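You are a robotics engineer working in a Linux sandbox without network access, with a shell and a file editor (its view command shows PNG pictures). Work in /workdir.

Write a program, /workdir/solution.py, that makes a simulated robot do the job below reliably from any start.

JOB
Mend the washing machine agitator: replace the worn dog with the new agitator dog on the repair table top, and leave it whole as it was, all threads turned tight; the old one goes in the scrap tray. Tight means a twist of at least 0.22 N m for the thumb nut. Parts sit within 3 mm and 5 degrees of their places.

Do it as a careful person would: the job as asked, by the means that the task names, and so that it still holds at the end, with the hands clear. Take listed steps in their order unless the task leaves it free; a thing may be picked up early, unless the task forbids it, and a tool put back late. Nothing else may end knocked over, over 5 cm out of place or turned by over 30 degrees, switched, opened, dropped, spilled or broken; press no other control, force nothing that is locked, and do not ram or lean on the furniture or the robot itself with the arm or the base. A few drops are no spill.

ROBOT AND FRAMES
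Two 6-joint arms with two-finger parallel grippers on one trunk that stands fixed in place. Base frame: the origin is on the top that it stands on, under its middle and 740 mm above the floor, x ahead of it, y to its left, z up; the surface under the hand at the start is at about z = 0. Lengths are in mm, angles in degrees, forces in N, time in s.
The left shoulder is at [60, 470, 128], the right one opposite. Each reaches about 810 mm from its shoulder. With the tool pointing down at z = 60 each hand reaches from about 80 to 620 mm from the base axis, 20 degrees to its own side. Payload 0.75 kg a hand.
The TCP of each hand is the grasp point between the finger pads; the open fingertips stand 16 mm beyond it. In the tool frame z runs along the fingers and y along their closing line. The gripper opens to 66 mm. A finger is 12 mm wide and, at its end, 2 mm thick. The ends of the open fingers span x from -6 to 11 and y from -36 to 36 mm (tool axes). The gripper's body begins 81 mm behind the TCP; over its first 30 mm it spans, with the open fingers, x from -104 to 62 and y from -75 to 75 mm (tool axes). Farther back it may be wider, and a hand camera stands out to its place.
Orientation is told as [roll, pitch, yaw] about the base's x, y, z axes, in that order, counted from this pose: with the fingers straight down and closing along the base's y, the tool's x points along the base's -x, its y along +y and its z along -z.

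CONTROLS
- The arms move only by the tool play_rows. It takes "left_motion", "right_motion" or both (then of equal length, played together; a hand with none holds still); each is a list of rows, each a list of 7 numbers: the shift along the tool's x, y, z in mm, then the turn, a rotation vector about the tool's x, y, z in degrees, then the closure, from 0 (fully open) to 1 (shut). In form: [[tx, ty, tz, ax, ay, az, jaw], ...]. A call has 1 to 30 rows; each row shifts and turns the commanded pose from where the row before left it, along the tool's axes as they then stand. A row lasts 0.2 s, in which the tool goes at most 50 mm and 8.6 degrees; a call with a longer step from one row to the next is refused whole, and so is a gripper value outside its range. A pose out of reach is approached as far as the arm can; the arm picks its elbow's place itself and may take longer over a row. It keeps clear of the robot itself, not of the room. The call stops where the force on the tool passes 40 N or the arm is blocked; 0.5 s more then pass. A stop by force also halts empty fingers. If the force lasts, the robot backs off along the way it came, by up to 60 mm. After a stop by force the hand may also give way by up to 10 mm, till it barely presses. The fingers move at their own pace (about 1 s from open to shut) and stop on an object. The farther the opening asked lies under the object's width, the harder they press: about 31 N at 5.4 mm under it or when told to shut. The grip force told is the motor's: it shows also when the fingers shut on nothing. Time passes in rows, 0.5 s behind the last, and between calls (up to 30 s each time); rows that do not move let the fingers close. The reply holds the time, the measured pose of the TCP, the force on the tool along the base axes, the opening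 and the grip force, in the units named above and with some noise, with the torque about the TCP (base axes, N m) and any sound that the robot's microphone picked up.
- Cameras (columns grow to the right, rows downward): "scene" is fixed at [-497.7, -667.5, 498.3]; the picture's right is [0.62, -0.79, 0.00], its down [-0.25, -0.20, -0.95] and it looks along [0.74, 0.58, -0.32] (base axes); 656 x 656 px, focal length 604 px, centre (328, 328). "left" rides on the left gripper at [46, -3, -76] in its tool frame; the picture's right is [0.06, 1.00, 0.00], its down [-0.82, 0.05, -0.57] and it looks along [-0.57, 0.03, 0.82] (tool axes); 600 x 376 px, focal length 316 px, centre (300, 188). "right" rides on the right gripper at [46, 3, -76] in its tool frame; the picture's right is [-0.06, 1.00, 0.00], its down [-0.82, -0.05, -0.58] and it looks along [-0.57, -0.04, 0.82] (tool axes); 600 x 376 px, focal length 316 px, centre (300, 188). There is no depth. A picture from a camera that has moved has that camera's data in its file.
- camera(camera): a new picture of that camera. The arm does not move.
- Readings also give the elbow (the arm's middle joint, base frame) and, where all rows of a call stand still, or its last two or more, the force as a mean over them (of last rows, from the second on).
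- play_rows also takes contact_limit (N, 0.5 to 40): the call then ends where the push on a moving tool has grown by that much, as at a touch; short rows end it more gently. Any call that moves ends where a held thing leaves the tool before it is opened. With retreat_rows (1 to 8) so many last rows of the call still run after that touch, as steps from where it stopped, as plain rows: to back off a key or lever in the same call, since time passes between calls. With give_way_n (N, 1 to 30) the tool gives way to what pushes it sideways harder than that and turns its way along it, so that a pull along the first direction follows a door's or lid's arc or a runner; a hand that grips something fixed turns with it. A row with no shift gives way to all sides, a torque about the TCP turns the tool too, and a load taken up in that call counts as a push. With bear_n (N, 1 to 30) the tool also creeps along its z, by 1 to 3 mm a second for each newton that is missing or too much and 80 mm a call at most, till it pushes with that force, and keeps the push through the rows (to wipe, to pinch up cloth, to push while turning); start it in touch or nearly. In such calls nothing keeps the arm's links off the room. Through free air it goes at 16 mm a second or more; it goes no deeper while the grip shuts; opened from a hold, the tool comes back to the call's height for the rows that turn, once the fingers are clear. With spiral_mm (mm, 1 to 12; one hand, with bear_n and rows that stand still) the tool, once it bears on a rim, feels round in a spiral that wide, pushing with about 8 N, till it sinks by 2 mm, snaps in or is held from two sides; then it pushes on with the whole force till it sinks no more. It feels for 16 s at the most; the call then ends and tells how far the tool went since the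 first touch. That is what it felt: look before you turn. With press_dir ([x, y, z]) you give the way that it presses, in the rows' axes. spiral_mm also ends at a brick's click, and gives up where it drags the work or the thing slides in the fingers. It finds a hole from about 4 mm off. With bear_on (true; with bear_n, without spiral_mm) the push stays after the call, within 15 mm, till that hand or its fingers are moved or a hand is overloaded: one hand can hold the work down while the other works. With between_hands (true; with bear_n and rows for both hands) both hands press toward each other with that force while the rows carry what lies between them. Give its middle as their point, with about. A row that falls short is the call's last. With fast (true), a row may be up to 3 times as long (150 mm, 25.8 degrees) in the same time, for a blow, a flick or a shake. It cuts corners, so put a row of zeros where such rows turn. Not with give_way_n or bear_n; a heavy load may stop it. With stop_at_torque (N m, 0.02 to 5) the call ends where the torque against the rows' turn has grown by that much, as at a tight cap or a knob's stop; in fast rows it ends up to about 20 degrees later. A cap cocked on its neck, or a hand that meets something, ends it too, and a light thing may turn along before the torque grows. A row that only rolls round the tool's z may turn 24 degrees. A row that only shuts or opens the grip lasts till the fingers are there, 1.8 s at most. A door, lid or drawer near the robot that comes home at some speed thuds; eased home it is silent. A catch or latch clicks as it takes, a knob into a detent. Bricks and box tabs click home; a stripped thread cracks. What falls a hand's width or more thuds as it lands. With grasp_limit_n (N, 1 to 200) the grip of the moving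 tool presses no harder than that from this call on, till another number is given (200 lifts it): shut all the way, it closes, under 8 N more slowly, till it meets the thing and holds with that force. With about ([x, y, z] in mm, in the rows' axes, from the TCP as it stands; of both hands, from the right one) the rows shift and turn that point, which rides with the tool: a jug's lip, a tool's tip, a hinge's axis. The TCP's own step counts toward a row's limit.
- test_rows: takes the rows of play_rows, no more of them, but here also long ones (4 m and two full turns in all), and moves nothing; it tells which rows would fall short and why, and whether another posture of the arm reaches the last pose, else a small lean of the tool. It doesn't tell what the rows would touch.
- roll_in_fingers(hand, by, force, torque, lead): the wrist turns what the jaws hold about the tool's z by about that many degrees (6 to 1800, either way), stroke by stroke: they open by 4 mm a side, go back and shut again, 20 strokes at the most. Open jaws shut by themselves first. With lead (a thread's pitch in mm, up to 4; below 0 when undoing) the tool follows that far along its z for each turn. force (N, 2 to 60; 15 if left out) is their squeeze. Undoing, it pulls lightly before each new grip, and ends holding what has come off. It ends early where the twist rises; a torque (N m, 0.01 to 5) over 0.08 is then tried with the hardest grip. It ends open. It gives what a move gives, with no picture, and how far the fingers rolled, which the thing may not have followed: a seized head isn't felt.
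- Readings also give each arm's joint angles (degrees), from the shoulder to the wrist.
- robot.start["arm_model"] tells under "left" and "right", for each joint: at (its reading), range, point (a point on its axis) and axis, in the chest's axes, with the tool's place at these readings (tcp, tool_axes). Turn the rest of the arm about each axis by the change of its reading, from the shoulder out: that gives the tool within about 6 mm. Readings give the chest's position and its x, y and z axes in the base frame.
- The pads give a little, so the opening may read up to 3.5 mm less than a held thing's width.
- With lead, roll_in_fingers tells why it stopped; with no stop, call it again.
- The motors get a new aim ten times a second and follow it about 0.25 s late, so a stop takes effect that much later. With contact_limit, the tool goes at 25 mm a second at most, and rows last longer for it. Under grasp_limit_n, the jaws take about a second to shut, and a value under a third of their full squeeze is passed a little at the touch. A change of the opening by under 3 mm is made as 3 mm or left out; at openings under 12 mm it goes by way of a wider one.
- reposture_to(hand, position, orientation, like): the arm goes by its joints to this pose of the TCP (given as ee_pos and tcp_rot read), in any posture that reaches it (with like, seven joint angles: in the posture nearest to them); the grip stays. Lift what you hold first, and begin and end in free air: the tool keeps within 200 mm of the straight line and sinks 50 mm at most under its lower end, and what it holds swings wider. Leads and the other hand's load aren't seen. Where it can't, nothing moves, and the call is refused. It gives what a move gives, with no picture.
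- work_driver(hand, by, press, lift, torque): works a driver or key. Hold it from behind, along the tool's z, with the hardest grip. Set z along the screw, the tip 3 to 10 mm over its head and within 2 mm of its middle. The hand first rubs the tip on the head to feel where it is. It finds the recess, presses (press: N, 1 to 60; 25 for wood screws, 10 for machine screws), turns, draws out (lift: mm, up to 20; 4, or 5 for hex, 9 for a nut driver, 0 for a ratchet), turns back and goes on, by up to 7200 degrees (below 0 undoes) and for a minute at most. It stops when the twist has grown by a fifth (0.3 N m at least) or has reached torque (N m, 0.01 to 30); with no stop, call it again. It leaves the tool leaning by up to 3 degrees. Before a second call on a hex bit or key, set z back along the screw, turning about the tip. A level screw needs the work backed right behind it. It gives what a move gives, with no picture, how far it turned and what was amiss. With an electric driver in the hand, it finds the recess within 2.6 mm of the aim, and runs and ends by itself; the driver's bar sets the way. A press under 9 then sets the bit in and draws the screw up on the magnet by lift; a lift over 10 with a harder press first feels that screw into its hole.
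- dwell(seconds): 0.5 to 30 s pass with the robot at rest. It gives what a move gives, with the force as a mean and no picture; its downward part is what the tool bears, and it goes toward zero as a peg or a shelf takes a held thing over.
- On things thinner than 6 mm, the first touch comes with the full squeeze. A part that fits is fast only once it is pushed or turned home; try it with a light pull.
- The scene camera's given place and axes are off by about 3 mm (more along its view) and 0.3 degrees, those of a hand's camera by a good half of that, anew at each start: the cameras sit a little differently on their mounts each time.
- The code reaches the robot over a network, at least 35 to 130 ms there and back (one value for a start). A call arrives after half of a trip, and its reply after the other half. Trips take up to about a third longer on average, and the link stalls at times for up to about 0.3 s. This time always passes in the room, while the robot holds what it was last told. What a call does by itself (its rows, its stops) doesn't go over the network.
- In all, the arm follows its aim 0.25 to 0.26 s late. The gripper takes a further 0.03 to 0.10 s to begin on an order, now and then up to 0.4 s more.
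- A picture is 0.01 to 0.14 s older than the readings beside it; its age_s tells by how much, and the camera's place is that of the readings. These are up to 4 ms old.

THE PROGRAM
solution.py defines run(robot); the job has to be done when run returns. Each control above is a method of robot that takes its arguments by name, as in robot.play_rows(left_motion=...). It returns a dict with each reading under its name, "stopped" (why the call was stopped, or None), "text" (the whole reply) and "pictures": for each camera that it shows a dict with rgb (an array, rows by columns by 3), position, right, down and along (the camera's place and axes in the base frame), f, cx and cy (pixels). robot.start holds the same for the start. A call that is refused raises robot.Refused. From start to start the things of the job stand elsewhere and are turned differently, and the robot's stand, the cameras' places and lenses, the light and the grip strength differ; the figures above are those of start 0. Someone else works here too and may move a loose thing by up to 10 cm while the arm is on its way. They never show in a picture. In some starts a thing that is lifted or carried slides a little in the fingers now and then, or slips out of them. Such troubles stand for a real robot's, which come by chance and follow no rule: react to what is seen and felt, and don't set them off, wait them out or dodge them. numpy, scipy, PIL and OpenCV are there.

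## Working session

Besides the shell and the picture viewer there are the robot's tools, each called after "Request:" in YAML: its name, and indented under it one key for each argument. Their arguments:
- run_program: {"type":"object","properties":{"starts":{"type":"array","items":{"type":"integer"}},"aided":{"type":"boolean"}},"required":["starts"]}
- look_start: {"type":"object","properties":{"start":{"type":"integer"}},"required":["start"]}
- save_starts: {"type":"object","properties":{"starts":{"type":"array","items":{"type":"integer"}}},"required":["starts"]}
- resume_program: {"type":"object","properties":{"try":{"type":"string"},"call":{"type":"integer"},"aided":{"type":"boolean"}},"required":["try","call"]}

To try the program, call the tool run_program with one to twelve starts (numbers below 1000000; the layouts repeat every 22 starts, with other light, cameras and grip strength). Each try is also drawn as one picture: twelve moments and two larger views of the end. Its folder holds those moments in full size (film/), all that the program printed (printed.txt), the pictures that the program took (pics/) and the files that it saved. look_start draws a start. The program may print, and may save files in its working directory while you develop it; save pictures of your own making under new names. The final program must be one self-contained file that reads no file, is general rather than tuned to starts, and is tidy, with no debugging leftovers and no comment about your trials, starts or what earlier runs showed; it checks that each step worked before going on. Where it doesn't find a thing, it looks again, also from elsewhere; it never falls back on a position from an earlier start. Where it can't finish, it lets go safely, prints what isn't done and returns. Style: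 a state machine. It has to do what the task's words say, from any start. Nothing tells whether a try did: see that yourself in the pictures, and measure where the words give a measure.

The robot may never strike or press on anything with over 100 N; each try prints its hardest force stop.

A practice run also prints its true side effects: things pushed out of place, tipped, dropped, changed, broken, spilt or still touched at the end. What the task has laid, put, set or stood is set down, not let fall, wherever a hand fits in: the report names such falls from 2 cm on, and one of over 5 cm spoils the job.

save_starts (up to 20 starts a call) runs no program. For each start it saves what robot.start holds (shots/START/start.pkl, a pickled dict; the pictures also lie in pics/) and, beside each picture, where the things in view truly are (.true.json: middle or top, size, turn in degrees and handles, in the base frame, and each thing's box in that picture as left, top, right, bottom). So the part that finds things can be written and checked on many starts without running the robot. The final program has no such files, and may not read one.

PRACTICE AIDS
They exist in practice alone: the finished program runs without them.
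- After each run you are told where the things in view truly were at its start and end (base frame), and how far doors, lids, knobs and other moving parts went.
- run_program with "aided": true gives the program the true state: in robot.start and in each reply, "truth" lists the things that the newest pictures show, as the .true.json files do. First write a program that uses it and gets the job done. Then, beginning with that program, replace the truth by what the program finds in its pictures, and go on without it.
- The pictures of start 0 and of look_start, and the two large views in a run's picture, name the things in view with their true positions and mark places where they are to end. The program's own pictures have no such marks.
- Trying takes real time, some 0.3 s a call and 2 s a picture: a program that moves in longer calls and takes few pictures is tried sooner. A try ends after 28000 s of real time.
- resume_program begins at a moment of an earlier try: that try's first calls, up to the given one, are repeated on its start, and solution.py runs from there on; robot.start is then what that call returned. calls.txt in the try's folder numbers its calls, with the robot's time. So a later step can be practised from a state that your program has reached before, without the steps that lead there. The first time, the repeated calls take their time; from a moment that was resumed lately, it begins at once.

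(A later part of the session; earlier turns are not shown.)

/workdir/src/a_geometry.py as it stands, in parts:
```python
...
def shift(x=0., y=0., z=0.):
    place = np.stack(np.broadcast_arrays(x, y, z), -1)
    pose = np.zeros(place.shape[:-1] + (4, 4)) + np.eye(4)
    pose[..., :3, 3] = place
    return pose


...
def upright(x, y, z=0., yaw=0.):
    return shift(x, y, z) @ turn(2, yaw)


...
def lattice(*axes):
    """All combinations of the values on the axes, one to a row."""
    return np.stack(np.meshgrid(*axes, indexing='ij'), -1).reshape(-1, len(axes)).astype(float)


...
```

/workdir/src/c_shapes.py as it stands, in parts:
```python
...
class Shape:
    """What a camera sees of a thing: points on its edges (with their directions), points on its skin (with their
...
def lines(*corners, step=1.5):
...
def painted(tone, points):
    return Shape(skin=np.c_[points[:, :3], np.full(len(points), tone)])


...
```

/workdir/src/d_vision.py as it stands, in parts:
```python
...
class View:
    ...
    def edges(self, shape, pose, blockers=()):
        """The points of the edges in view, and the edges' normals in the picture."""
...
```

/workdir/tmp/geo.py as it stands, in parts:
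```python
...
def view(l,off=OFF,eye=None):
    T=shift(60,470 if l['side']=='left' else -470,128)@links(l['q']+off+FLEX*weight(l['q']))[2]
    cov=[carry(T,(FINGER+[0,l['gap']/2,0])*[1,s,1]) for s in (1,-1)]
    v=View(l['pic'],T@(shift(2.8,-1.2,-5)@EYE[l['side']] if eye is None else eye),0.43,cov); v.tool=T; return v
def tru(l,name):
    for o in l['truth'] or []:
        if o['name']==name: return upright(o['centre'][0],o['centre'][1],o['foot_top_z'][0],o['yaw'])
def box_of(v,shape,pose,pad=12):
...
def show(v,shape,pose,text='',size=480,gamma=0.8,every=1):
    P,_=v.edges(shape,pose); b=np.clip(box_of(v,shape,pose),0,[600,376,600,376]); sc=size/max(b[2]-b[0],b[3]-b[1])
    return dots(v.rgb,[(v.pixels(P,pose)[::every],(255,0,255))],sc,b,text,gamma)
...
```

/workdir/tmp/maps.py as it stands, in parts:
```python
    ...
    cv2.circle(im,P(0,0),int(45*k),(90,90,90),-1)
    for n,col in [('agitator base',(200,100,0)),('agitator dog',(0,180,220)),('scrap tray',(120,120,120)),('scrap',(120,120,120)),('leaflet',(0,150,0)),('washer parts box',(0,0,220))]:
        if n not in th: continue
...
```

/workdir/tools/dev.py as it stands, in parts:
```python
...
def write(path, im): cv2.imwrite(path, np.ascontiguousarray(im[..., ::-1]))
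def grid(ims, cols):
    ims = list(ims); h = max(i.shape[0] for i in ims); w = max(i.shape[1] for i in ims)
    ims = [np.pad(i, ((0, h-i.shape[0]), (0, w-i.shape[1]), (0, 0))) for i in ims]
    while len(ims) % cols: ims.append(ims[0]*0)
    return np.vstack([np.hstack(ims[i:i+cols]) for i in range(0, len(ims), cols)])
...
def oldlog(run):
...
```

View /workdir/tmp/m.png

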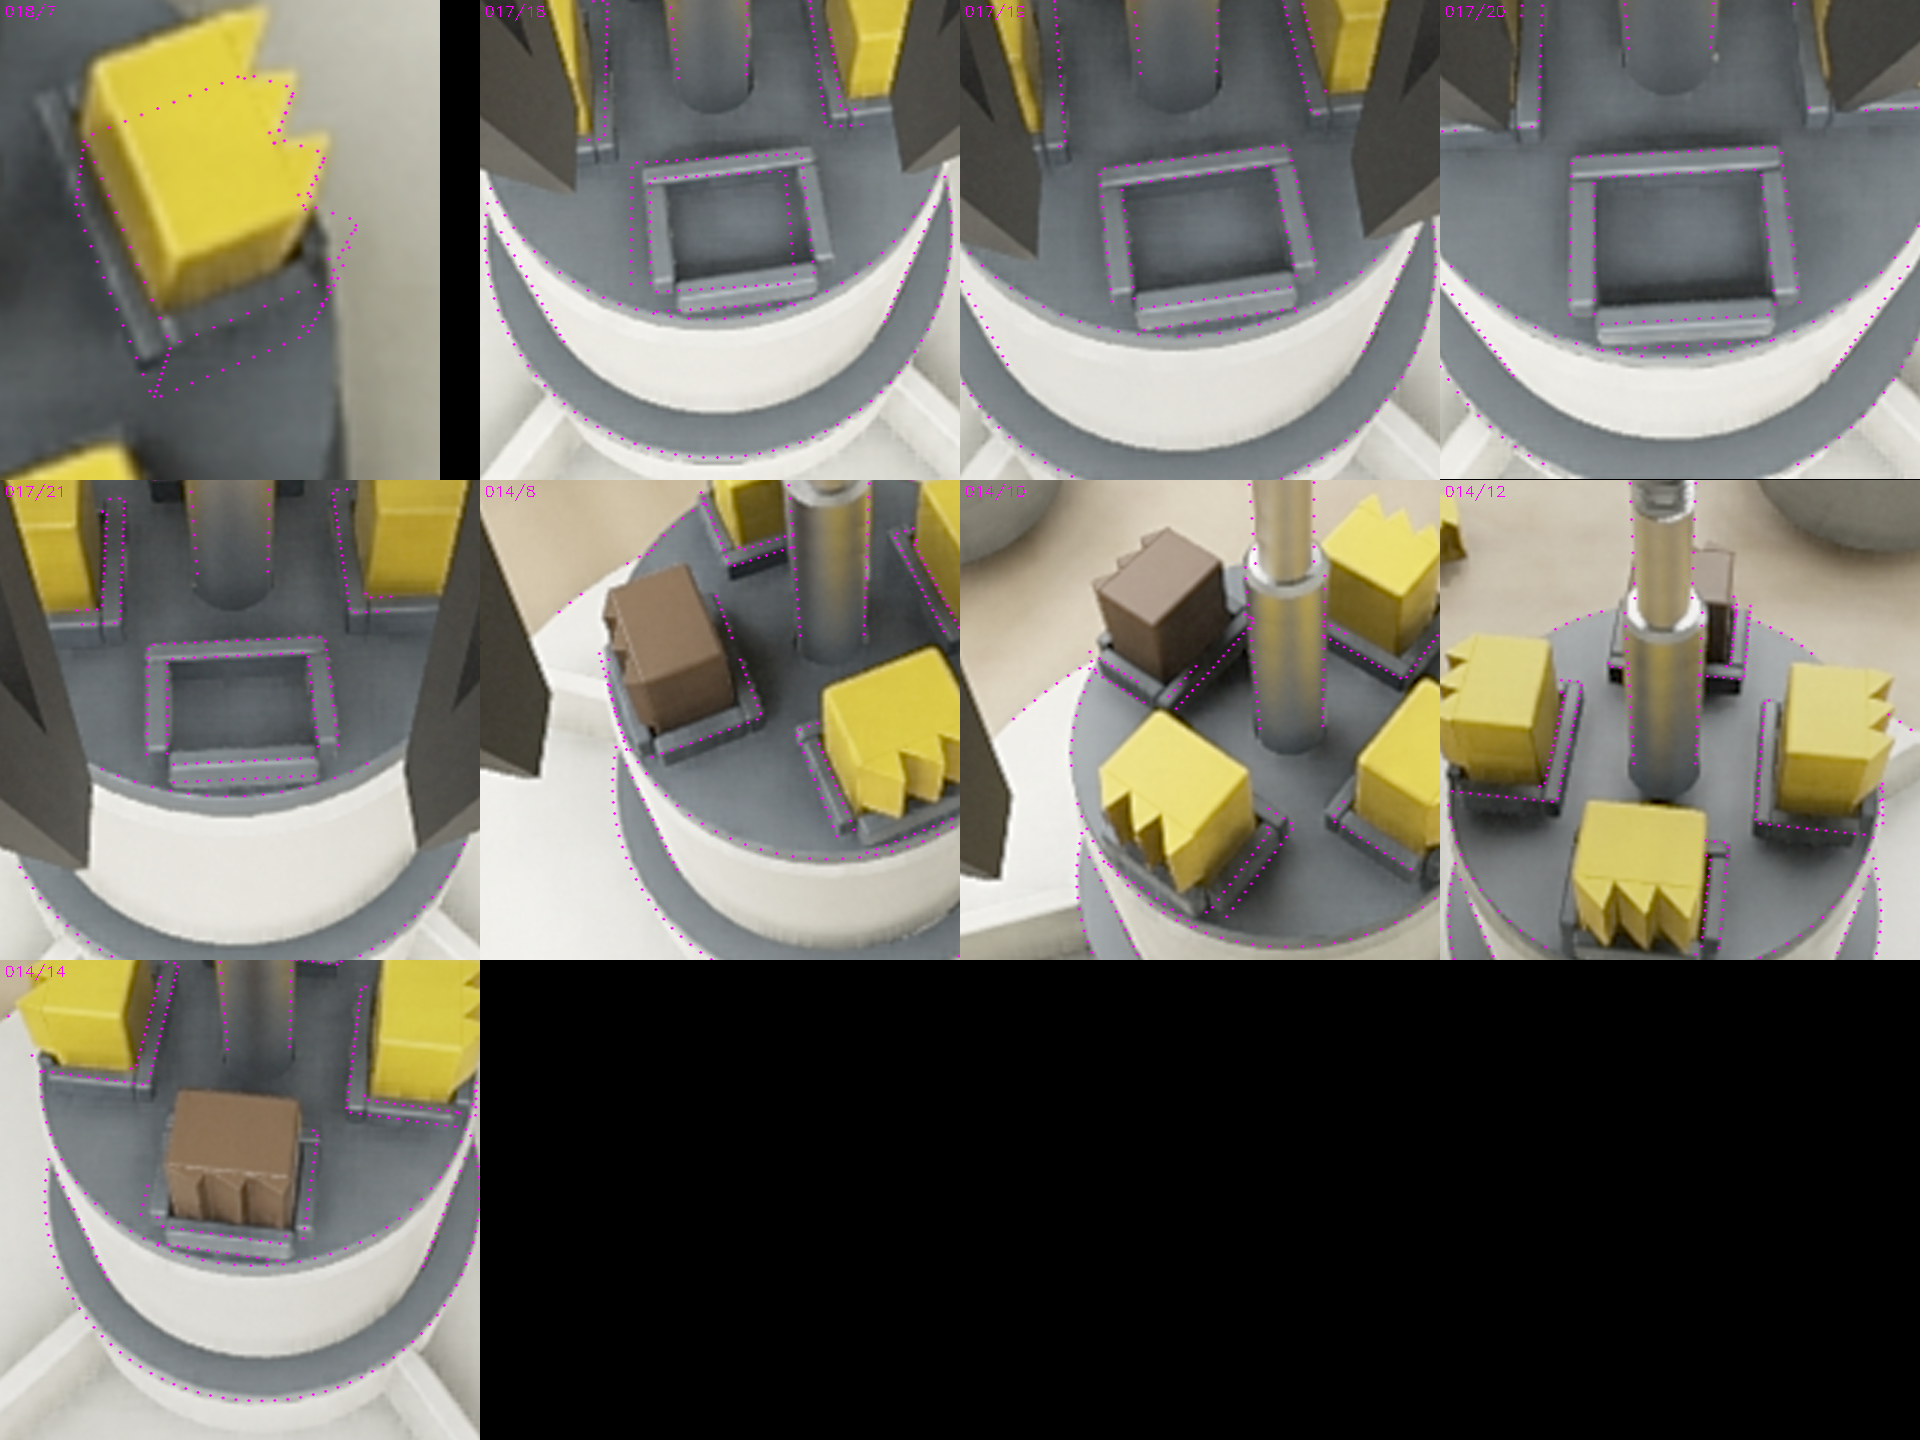

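```bash
cd /workdir && cat > tmp/t.py <<'EOF'
exec(open('/workdir/tmp/geo.py').read())
ims=[]
def dg(root,tip,ty,tz,w=9,tone=YELLOW):
    S=Shape(boxes=[(np.eye(4),np.array([-7,-9,0.]),np.array([root,9,22.]))])+painted(tone,lattice([-5,0,5],[-7,0,7],[10,15,21]))
    teeth=[c for y in (-9,-3,3) for c in ((root,y),(tip,y+ty))]+[(root,9)]
    S+=lines(*[(x,y,22) for x,y in [(-7,-9),*teeth,(-7,9),(-7,-9)]])+lines(*[(x,y,tz) for x,y in teeth])
    S+=lines(*[(x,y,0) for x,y in [(-7,-9),(root,-9),(root,9),(-7,9),(-7,-9)]])
    for x,y in teeth[1:-1]: S+=lines((x,y,tz),(x,y,22),step=2.5)
    for x,y in [(-7,-9),(root,-9),(root,9),(-7,9)]: S+=lines((x,y,0),(x,y,22),step=2.5)
    return S
wall=Shape(boxes=[(np.eye(4),np.array([-9,-11,-2.]),np.array([9,11,5.]))])
P=dict(root=7,tip=12,ty=3,tz=9); obs=[]
for r in ('014',):
  for i,l in enumerate(oldlog(r+'_start0')):
    v=view(l)
    for o in l['truth']:
        if o['name']=='agitator dog':
            g=shift(-2,0.5,-1)@upright(o['centre'][0],o['centre'][1],o['foot_top_z'][0],o['yaw']); S=dg(**P)
            if len(v.edges(S,g)[0])<60 or norm(v.eye(g))>215 or i<5: continue
            print(o); ims.append(show(v,S,g,f'{i}',380))
write('tmp/m.png',grid(ims,5))
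EOF
python3 tmp/t.py | head -8
```

```text
{'name': 'agitator dog', 'centre': [197.0, -126.0, 123.0], 'size': [16.0, 18.0, 22.0], 'yaw': -101.0, 'tilt': 0, 'foot_top_z': [112.0, 134.0]}
{'name': 'agitator dog', 'centre': [230.0, -104.0, 123.0], 'size': [16.0, 18.0, 22.0], 'yaw': -11.0, 'tilt': 0, 'foot_top_z': [112.0, 134.0]}
{'name': 'agitator dog', 'centre': [207.0, -71.0, 123.0], 'size': [16.0, 18.0, 22.0], 'yaw': 79.0, 'tilt': 0, 'foot_top_z': [112.0, 134.0]}
{'name': 'agitator dog', 'centre': [197.0, -126.0, 123.0], 'size': [16.0, 18.0, 22.0], 'yaw': -101.0, 'tilt': 0, 'foot_top_z': [112.0, 134.0]}
{'name': 'agitator dog', 'centre': [230.0, -104.0, 123.0], 'size': [16.0, 18.0, 22.0], 'yaw': -11.0, 'tilt': 0, 'foot_top_z': [112.0, 134.0]}
{'name': 'agitator dog', 'centre': [207.0, -71.0, 123.0], 'size': [16.0, 18.0, 22.0], 'yaw': 79.0, 'tilt': 0, 'foot_top_z': [112.0, 134.0]}
{'name': 'agitator dog', 'centre': [230.0, -104.0, 123.0], 'size': [16.0, 18.0, 22.0], 'yaw': -11.0, 'tilt': 0, 'foot_top_z': [112.0, 134.0]}
{'name': 'agitator dog', 'centre': [197.0, -126.0, 123.0], 'size': [16.0, 18.0, 22.0], 'yaw': -101.0, 'tilt': 0, 'foot_top_z': [112.0, 134.0]}
```

View /workdir/tmp/m.png

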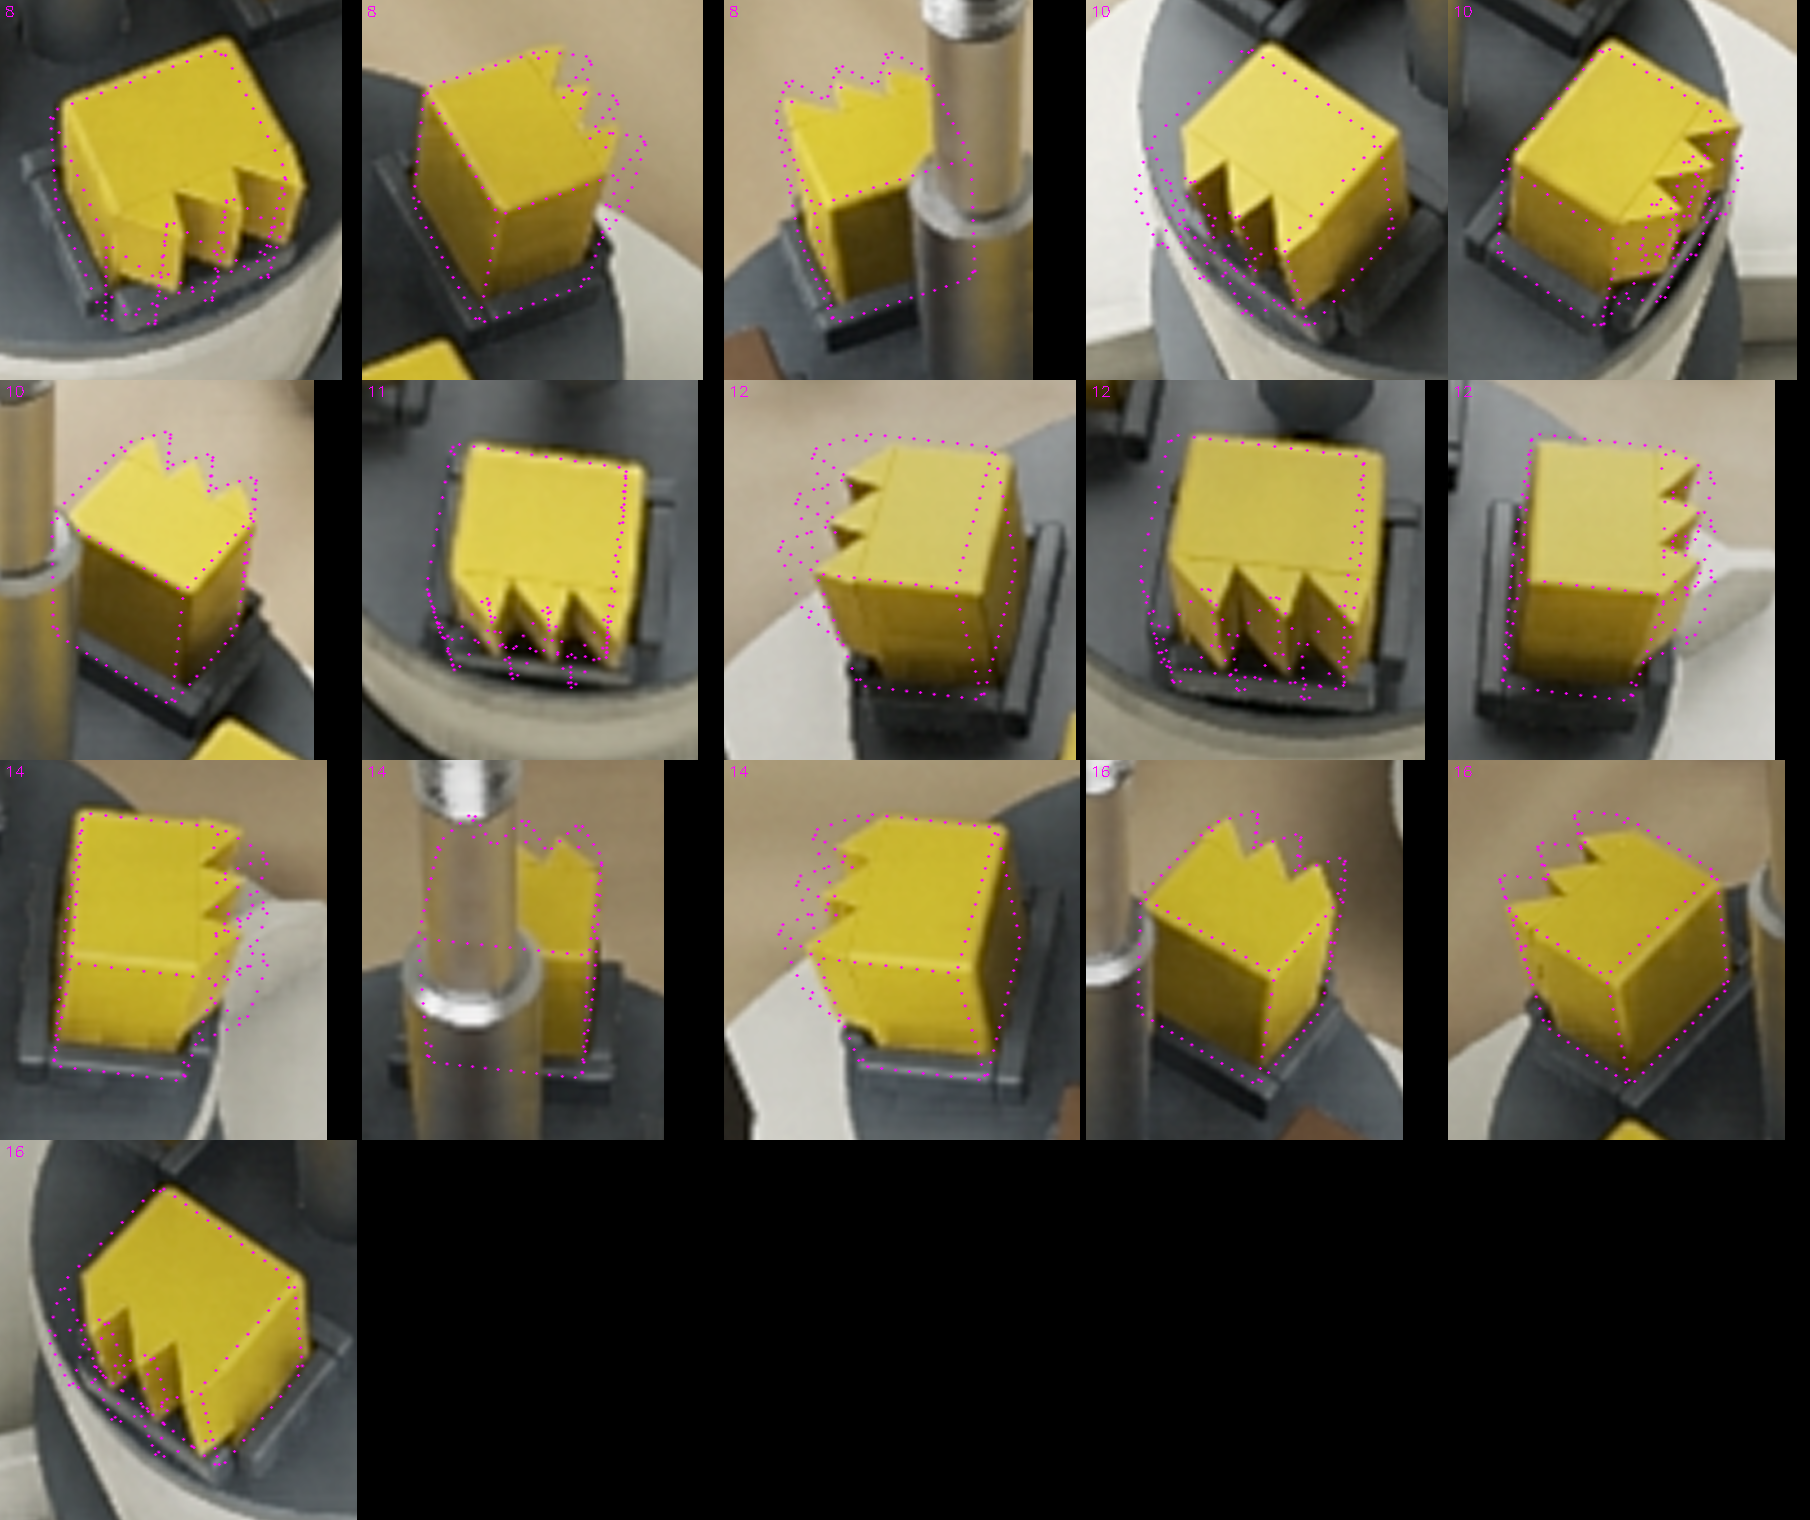

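```bash
cd /workdir && ls -la . src tools tmp | head -100 && cat src/a_geometry.py src/b_kinematics.py
```

```text
.:
total 48
drwxr-xr-x  9 agent agent 4096 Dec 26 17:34 .
drwxr-xr-x 22 root  root  4096 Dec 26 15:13 ..
drwxr-xr-x  2 agent agent 4096 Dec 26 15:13 pics
drwxr-xr-x 29 agent agent 4096 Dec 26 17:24 runs
drwxr-xr-x 24 agent agent 4096 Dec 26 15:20 shots
-rw-r--r--  1 agent agent 9164 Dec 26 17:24 solution.py
drwxr-xr-x  2 agent agent 4096 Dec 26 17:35 src
drwxr-xr-x  3 agent agent 4096 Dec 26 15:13 start0
drwxr-xr-x  2 agent agent 4096 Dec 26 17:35 tmp
drwxr-xr-x  2 agent agent 4096 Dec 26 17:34 tools

src:
total 32
drwxr-xr-x 2 agent agent 4096 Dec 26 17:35 .
drwxr-xr-x 9 agent agent 4096 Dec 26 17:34 ..
-rw-r--r-- 1 agent agent 2713 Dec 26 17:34 a_geometry.py
-rw-r--r-- 1 agent agent 2157 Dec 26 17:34 b_kinematics.py
-rw-r--r-- 1 agent agent 6166 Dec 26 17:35 c_shapes.py
-rw-r--r-- 1 agent agent 7357 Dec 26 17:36 d_vision.py

tmp:
total 14532
drwxr-xr-x 2 agent agent    4096 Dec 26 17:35 .
drwxr-xr-x 9 agent agent    4096 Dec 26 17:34 ..
-rw-r--r-- 1 agent agent 1610421 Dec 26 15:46 a.png
-rw-r--r-- 1 agent agent 1630723 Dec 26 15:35 b.png
-rw-r--r-- 1 agent agent  422571 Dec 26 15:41 cal.pkl
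-rw-r--r-- 1 agent agent     923 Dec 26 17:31 col.py
-rw-r--r-- 1 agent agent    1274 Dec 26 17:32 fing.py
-rw-r--r-- 1 agent agent    4157 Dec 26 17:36 geo.py
-rw-r--r-- 1 agent agent  407728 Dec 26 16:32 id.pkl
-rw-r--r-- 1 agent agent    1699 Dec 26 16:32 id.py
-rw-r--r-- 1 agent agent     251 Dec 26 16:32 id2.py
-rw-r--r-- 1 agent agent    1051 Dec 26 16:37 id3.py
-rw-r--r-- 1 agent agent    1472 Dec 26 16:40 id4.py
-rw-r--r-- 1 agent agent 2160305 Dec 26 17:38 m.png
-rw-r--r-- 1 agent agent 4553879 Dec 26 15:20 m0.png
-rw-r--r-- 1 agent agent 3831579 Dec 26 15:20 m1.png
-rw-r--r-- 1 agent agent  183243 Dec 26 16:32 m2.png
-rw-r--r-- 1 agent agent    1949 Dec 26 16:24 maps.py
-rw-r--r-- 1 agent agent     277 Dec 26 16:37 q.py
-rw-r--r-- 1 agent agent     277 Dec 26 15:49 q2.py
-rw-r--r-- 1 agent agent    1174 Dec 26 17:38 t.py
-rw-r--r-- 1 agent agent     316 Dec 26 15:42 tq.py

tools:
total 144
drwxr-xr-x 2 agent agent 4096 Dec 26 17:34 .
drwxr-xr-x 9 agent agent 4096 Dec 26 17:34 ..
-rw-r--r-- 1 agent agent 5239 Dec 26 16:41 arm3.py
-rw-r--r-- 1 agent agent  840 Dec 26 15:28 crop.py
-rw-r--r-- 1 agent agent 2044 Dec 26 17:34 dev.py
-rw-r--r-- 1 agent agent  674 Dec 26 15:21 e1.py
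-rw-r--r-- 1 agent agent 1285 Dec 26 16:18 e10.py
-rw-r--r-- 1 agent agent 1813 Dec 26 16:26 e11.py
-rw-r--r-- 1 agent agent 1680 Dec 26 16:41 e12.py
-rw-r--r-- 1 agent agent 2234 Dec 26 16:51 e13.py
-rw-r--r-- 1 agent agent  904 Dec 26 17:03 e14.py
-rw-r--r-- 1 agent agent  376 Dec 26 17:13 e15.py
-rw-r--r-- 1 agent agent 1419 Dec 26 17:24 e16.py
-rw-r--r-- 1 agent agent 1295 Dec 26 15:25 e2.py
-rw-r--r-- 1 agent agent 1272 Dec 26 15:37 e3.py
-rw-r--r-- 1 agent agent  851 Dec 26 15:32 e4.py
-rw-r--r-- 1 agent agent  865 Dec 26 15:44 e5.py
-rw-r--r-- 1 agent agent  975 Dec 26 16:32 e6.py
-rw-r--r-- 1 agent agent  504 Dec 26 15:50 e7.py
-rw-r--r-- 1 agent agent  988 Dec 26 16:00 e8.py
-rw-r--r-- 1 agent agent 1444 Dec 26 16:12 e9.py
-rw-r--r-- 1 agent agent 4803 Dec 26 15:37 fit1.py
-rw-r--r-- 1 agent agent 2506 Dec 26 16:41 kin3.py
-rw-r--r-- 1 agent agent 2361 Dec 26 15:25 lib0.py
-rw-r--r-- 1 agent agent 4584 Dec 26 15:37 lib1.py
-rw-r--r-- 1 agent agent 6702 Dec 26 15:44 lib2.py
-rw-r--r-- 1 agent agent 7745 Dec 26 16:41 lib3.py
-rw-r--r-- 1 agent agent  716 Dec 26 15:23 mont.py
-rw-r--r-- 1 agent agent 1149 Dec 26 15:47 plot.py
-rw-r--r-- 1 agent agent 1474 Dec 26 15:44 s0.py
-rw-r--r-- 1 agent agent 2456 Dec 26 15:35 vis1.py
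"""Replace the worn dog of a washing machine agitator.

The arms calibrate themselves on the agitator, slide it to where a hand can work straight down on it, take it
apart, change the dog, put it together and slide it back. Lengths are in mm and angles in degrees.
"""
import itertools

import cv2
import numpy as np
from scipy.optimize import least_squares
from scipy.spatial.transform import Rotation

inv, norm = np.linalg.inv, np.linalg.norm


class Failure(Exception):
    """The job cannot go on."""


class Lost(Failure):
    """The part is not, or no longer properly, in the fingers."""


# ---------------------------------------------------------------- poses (4 x 4 matrices, or stacks of them)

def shift(x=0., y=0., z=0.):
    place = np.stack(np.broadcast_arrays(x, y, z), -1)
    pose = np.zeros(place.shape[:-1] + (4, 4)) + np.eye(4)
    pose[..., :3, 3] = place
    return pose


def turn(axis, angle):
    angle, i, j = np.radians(angle), (axis + 1) % 3, (axis + 2) % 3
    pose = np.zeros(np.shape(angle) + (4, 4)) + np.eye(4)
    pose[..., i, i] = pose[..., j, j] = np.cos(angle)
    pose[..., j, i], pose[..., i, j] = np.sin(angle), -np.sin(angle)
    return pose


def twist(step):
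    """The pose made of a shift and a rotation vector."""
    step = np.array(step, float)
    pose = shift(step[..., 0], step[..., 1], step[..., 2])
    pose[..., :3, :3] = Rotation.from_rotvec(step[..., 3:], degrees=True).as_matrix()
    return pose


def untwist(pose):
    return np.concatenate([pose[..., :3, 3], Rotation.from_matrix(pose[..., :3, :3]).as_rotvec(degrees=True)], -1)


def nudge(pose, step):
    """The pose shifted along the base axes and turned about its own origin."""
    moved = twist(step) @ pose
    moved[..., :3, 3] = pose[:3, 3] + np.asarray(step)[..., :3]
    return moved


def offset(pose, origin):
    """The step that nudges origin onto pose."""
    return np.r_[pose[:3, 3] - origin[:3, 3], untwist(pose @ inv(origin))[3:]]


def carry(pose, points):
    return np.asarray(points) @ np.swapaxes(pose[..., :3, :3], -1, -2) + pose[..., None, :3, 3]


def upright(x, y, z=0., yaw=0.):
    return shift(x, y, z) @ turn(2, yaw)


def yaw_of(pose):
    return np.degrees(np.arctan2(-pose[..., 0, 1], pose[..., 1, 1]))


def tilt_of(pose):
    return np.degrees(np.arccos(np.clip(pose[..., 2, 2], -1, 1)))


def apart(pose, other):
    return norm(pose[..., :2, 3] - other[..., :2, 3], axis=-1)


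def lattice(*axes):
    """All combinations of the values on the axes, one to a row."""
    return np.stack(np.meshgrid(*axes, indexing='ij'), -1).reshape(-1, len(axes)).astype(float)


def span(reach, step):
    return np.arange(-int(reach / step), int(reach / step) + 1) * step


# ---------------------------------------------------------------- arm kinematics, counted from the shoulder

UPPER_ARM, FOREARM, HAND = np.array([59.5, 0, 300]), 300., 199.7
DOWN = np.diag([-1., 1, -1, 1])


def links(joints):
    """The poses of elbow, wrist and tool."""
    q = np.moveaxis(np.asarray(joints), -1, 0)
    elbow = turn(2, q[0]) @ turn(1, q[1]) @ shift(*UPPER_ARM) @ turn(1, q[2])
    wrist = elbow @ shift(z=FOREARM) @ turn(2, q[3]) @ turn(1, q[4])
    return elbow, wrist, wrist @ turn(2, q[5]) @ shift(z=HAND)


def posture(tool):
    """The joint angles, elbow up, for a pose of the tool; not a number where it is out of reach."""
    wrist = tool[..., :3, 3] - HAND * tool[..., :3, 2]
    upper, reach = norm(UPPER_ARM), norm(wrist, axis=-1)
    slope = np.arctan2(np.hypot(wrist[..., 0], wrist[..., 1]), wrist[..., 2])
    with np.errstate(invalid='ignore'):
        at_shoulder = np.arccos((upper ** 2 + reach ** 2 - FOREARM ** 2) / (2 * upper * reach))
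        at_wrist = np.arccos((FOREARM ** 2 + reach ** 2 - upper ** 2) / (2 * FOREARM * reach))
    q1 = np.arctan2(wrist[..., 1], wrist[..., 0])
    q2 = slope - at_shoulder - np.arctan2(UPPER_ARM[0], UPPER_ARM[2])
    rest = turn(1, -np.degrees(slope + at_wrist)) @ turn(2, -np.degrees(q1)) @ tool
    q4 = np.arctan2(rest[..., 1, 2], rest[..., 0, 2])
    q5 = np.arccos(np.clip(rest[..., 2, 2], -1, 1))
    q6 = np.arctan2(rest[..., 2, 1], -rest[..., 2, 0])
    return np.degrees(np.stack([q1, q2, slope + at_wrist - q2, q4, q5, q6], -1))


def weight(joints):
    """The torque (N m) of the arm's own weight on each joint."""
    elbow, wrist, tool = links(joints)
    at_elbow, at_wrist = elbow[..., :3, 3], wrist[..., :3, 3]
    hand = 0.7 * ((tool @ [-8, 0, -105, 1])[..., :3] - at_wrist) + 5.64 * wrist[..., :3, 2]
    forearm = hand + 1.32 * (at_wrist - at_elbow)
    loads = [(elbow, 1, forearm + 2.14 * at_elbow), (elbow, 1, forearm), (elbow, 2, hand), (wrist, 1, hand),
             (tool, 2, hand)]
    torques = [9.81e-3 * np.cross(lever, link[..., :3, axis])[..., 2] for link, axis, lever in loads]
    return np.stack([np.zeros_like(torques[0]), *torques], -1)
```

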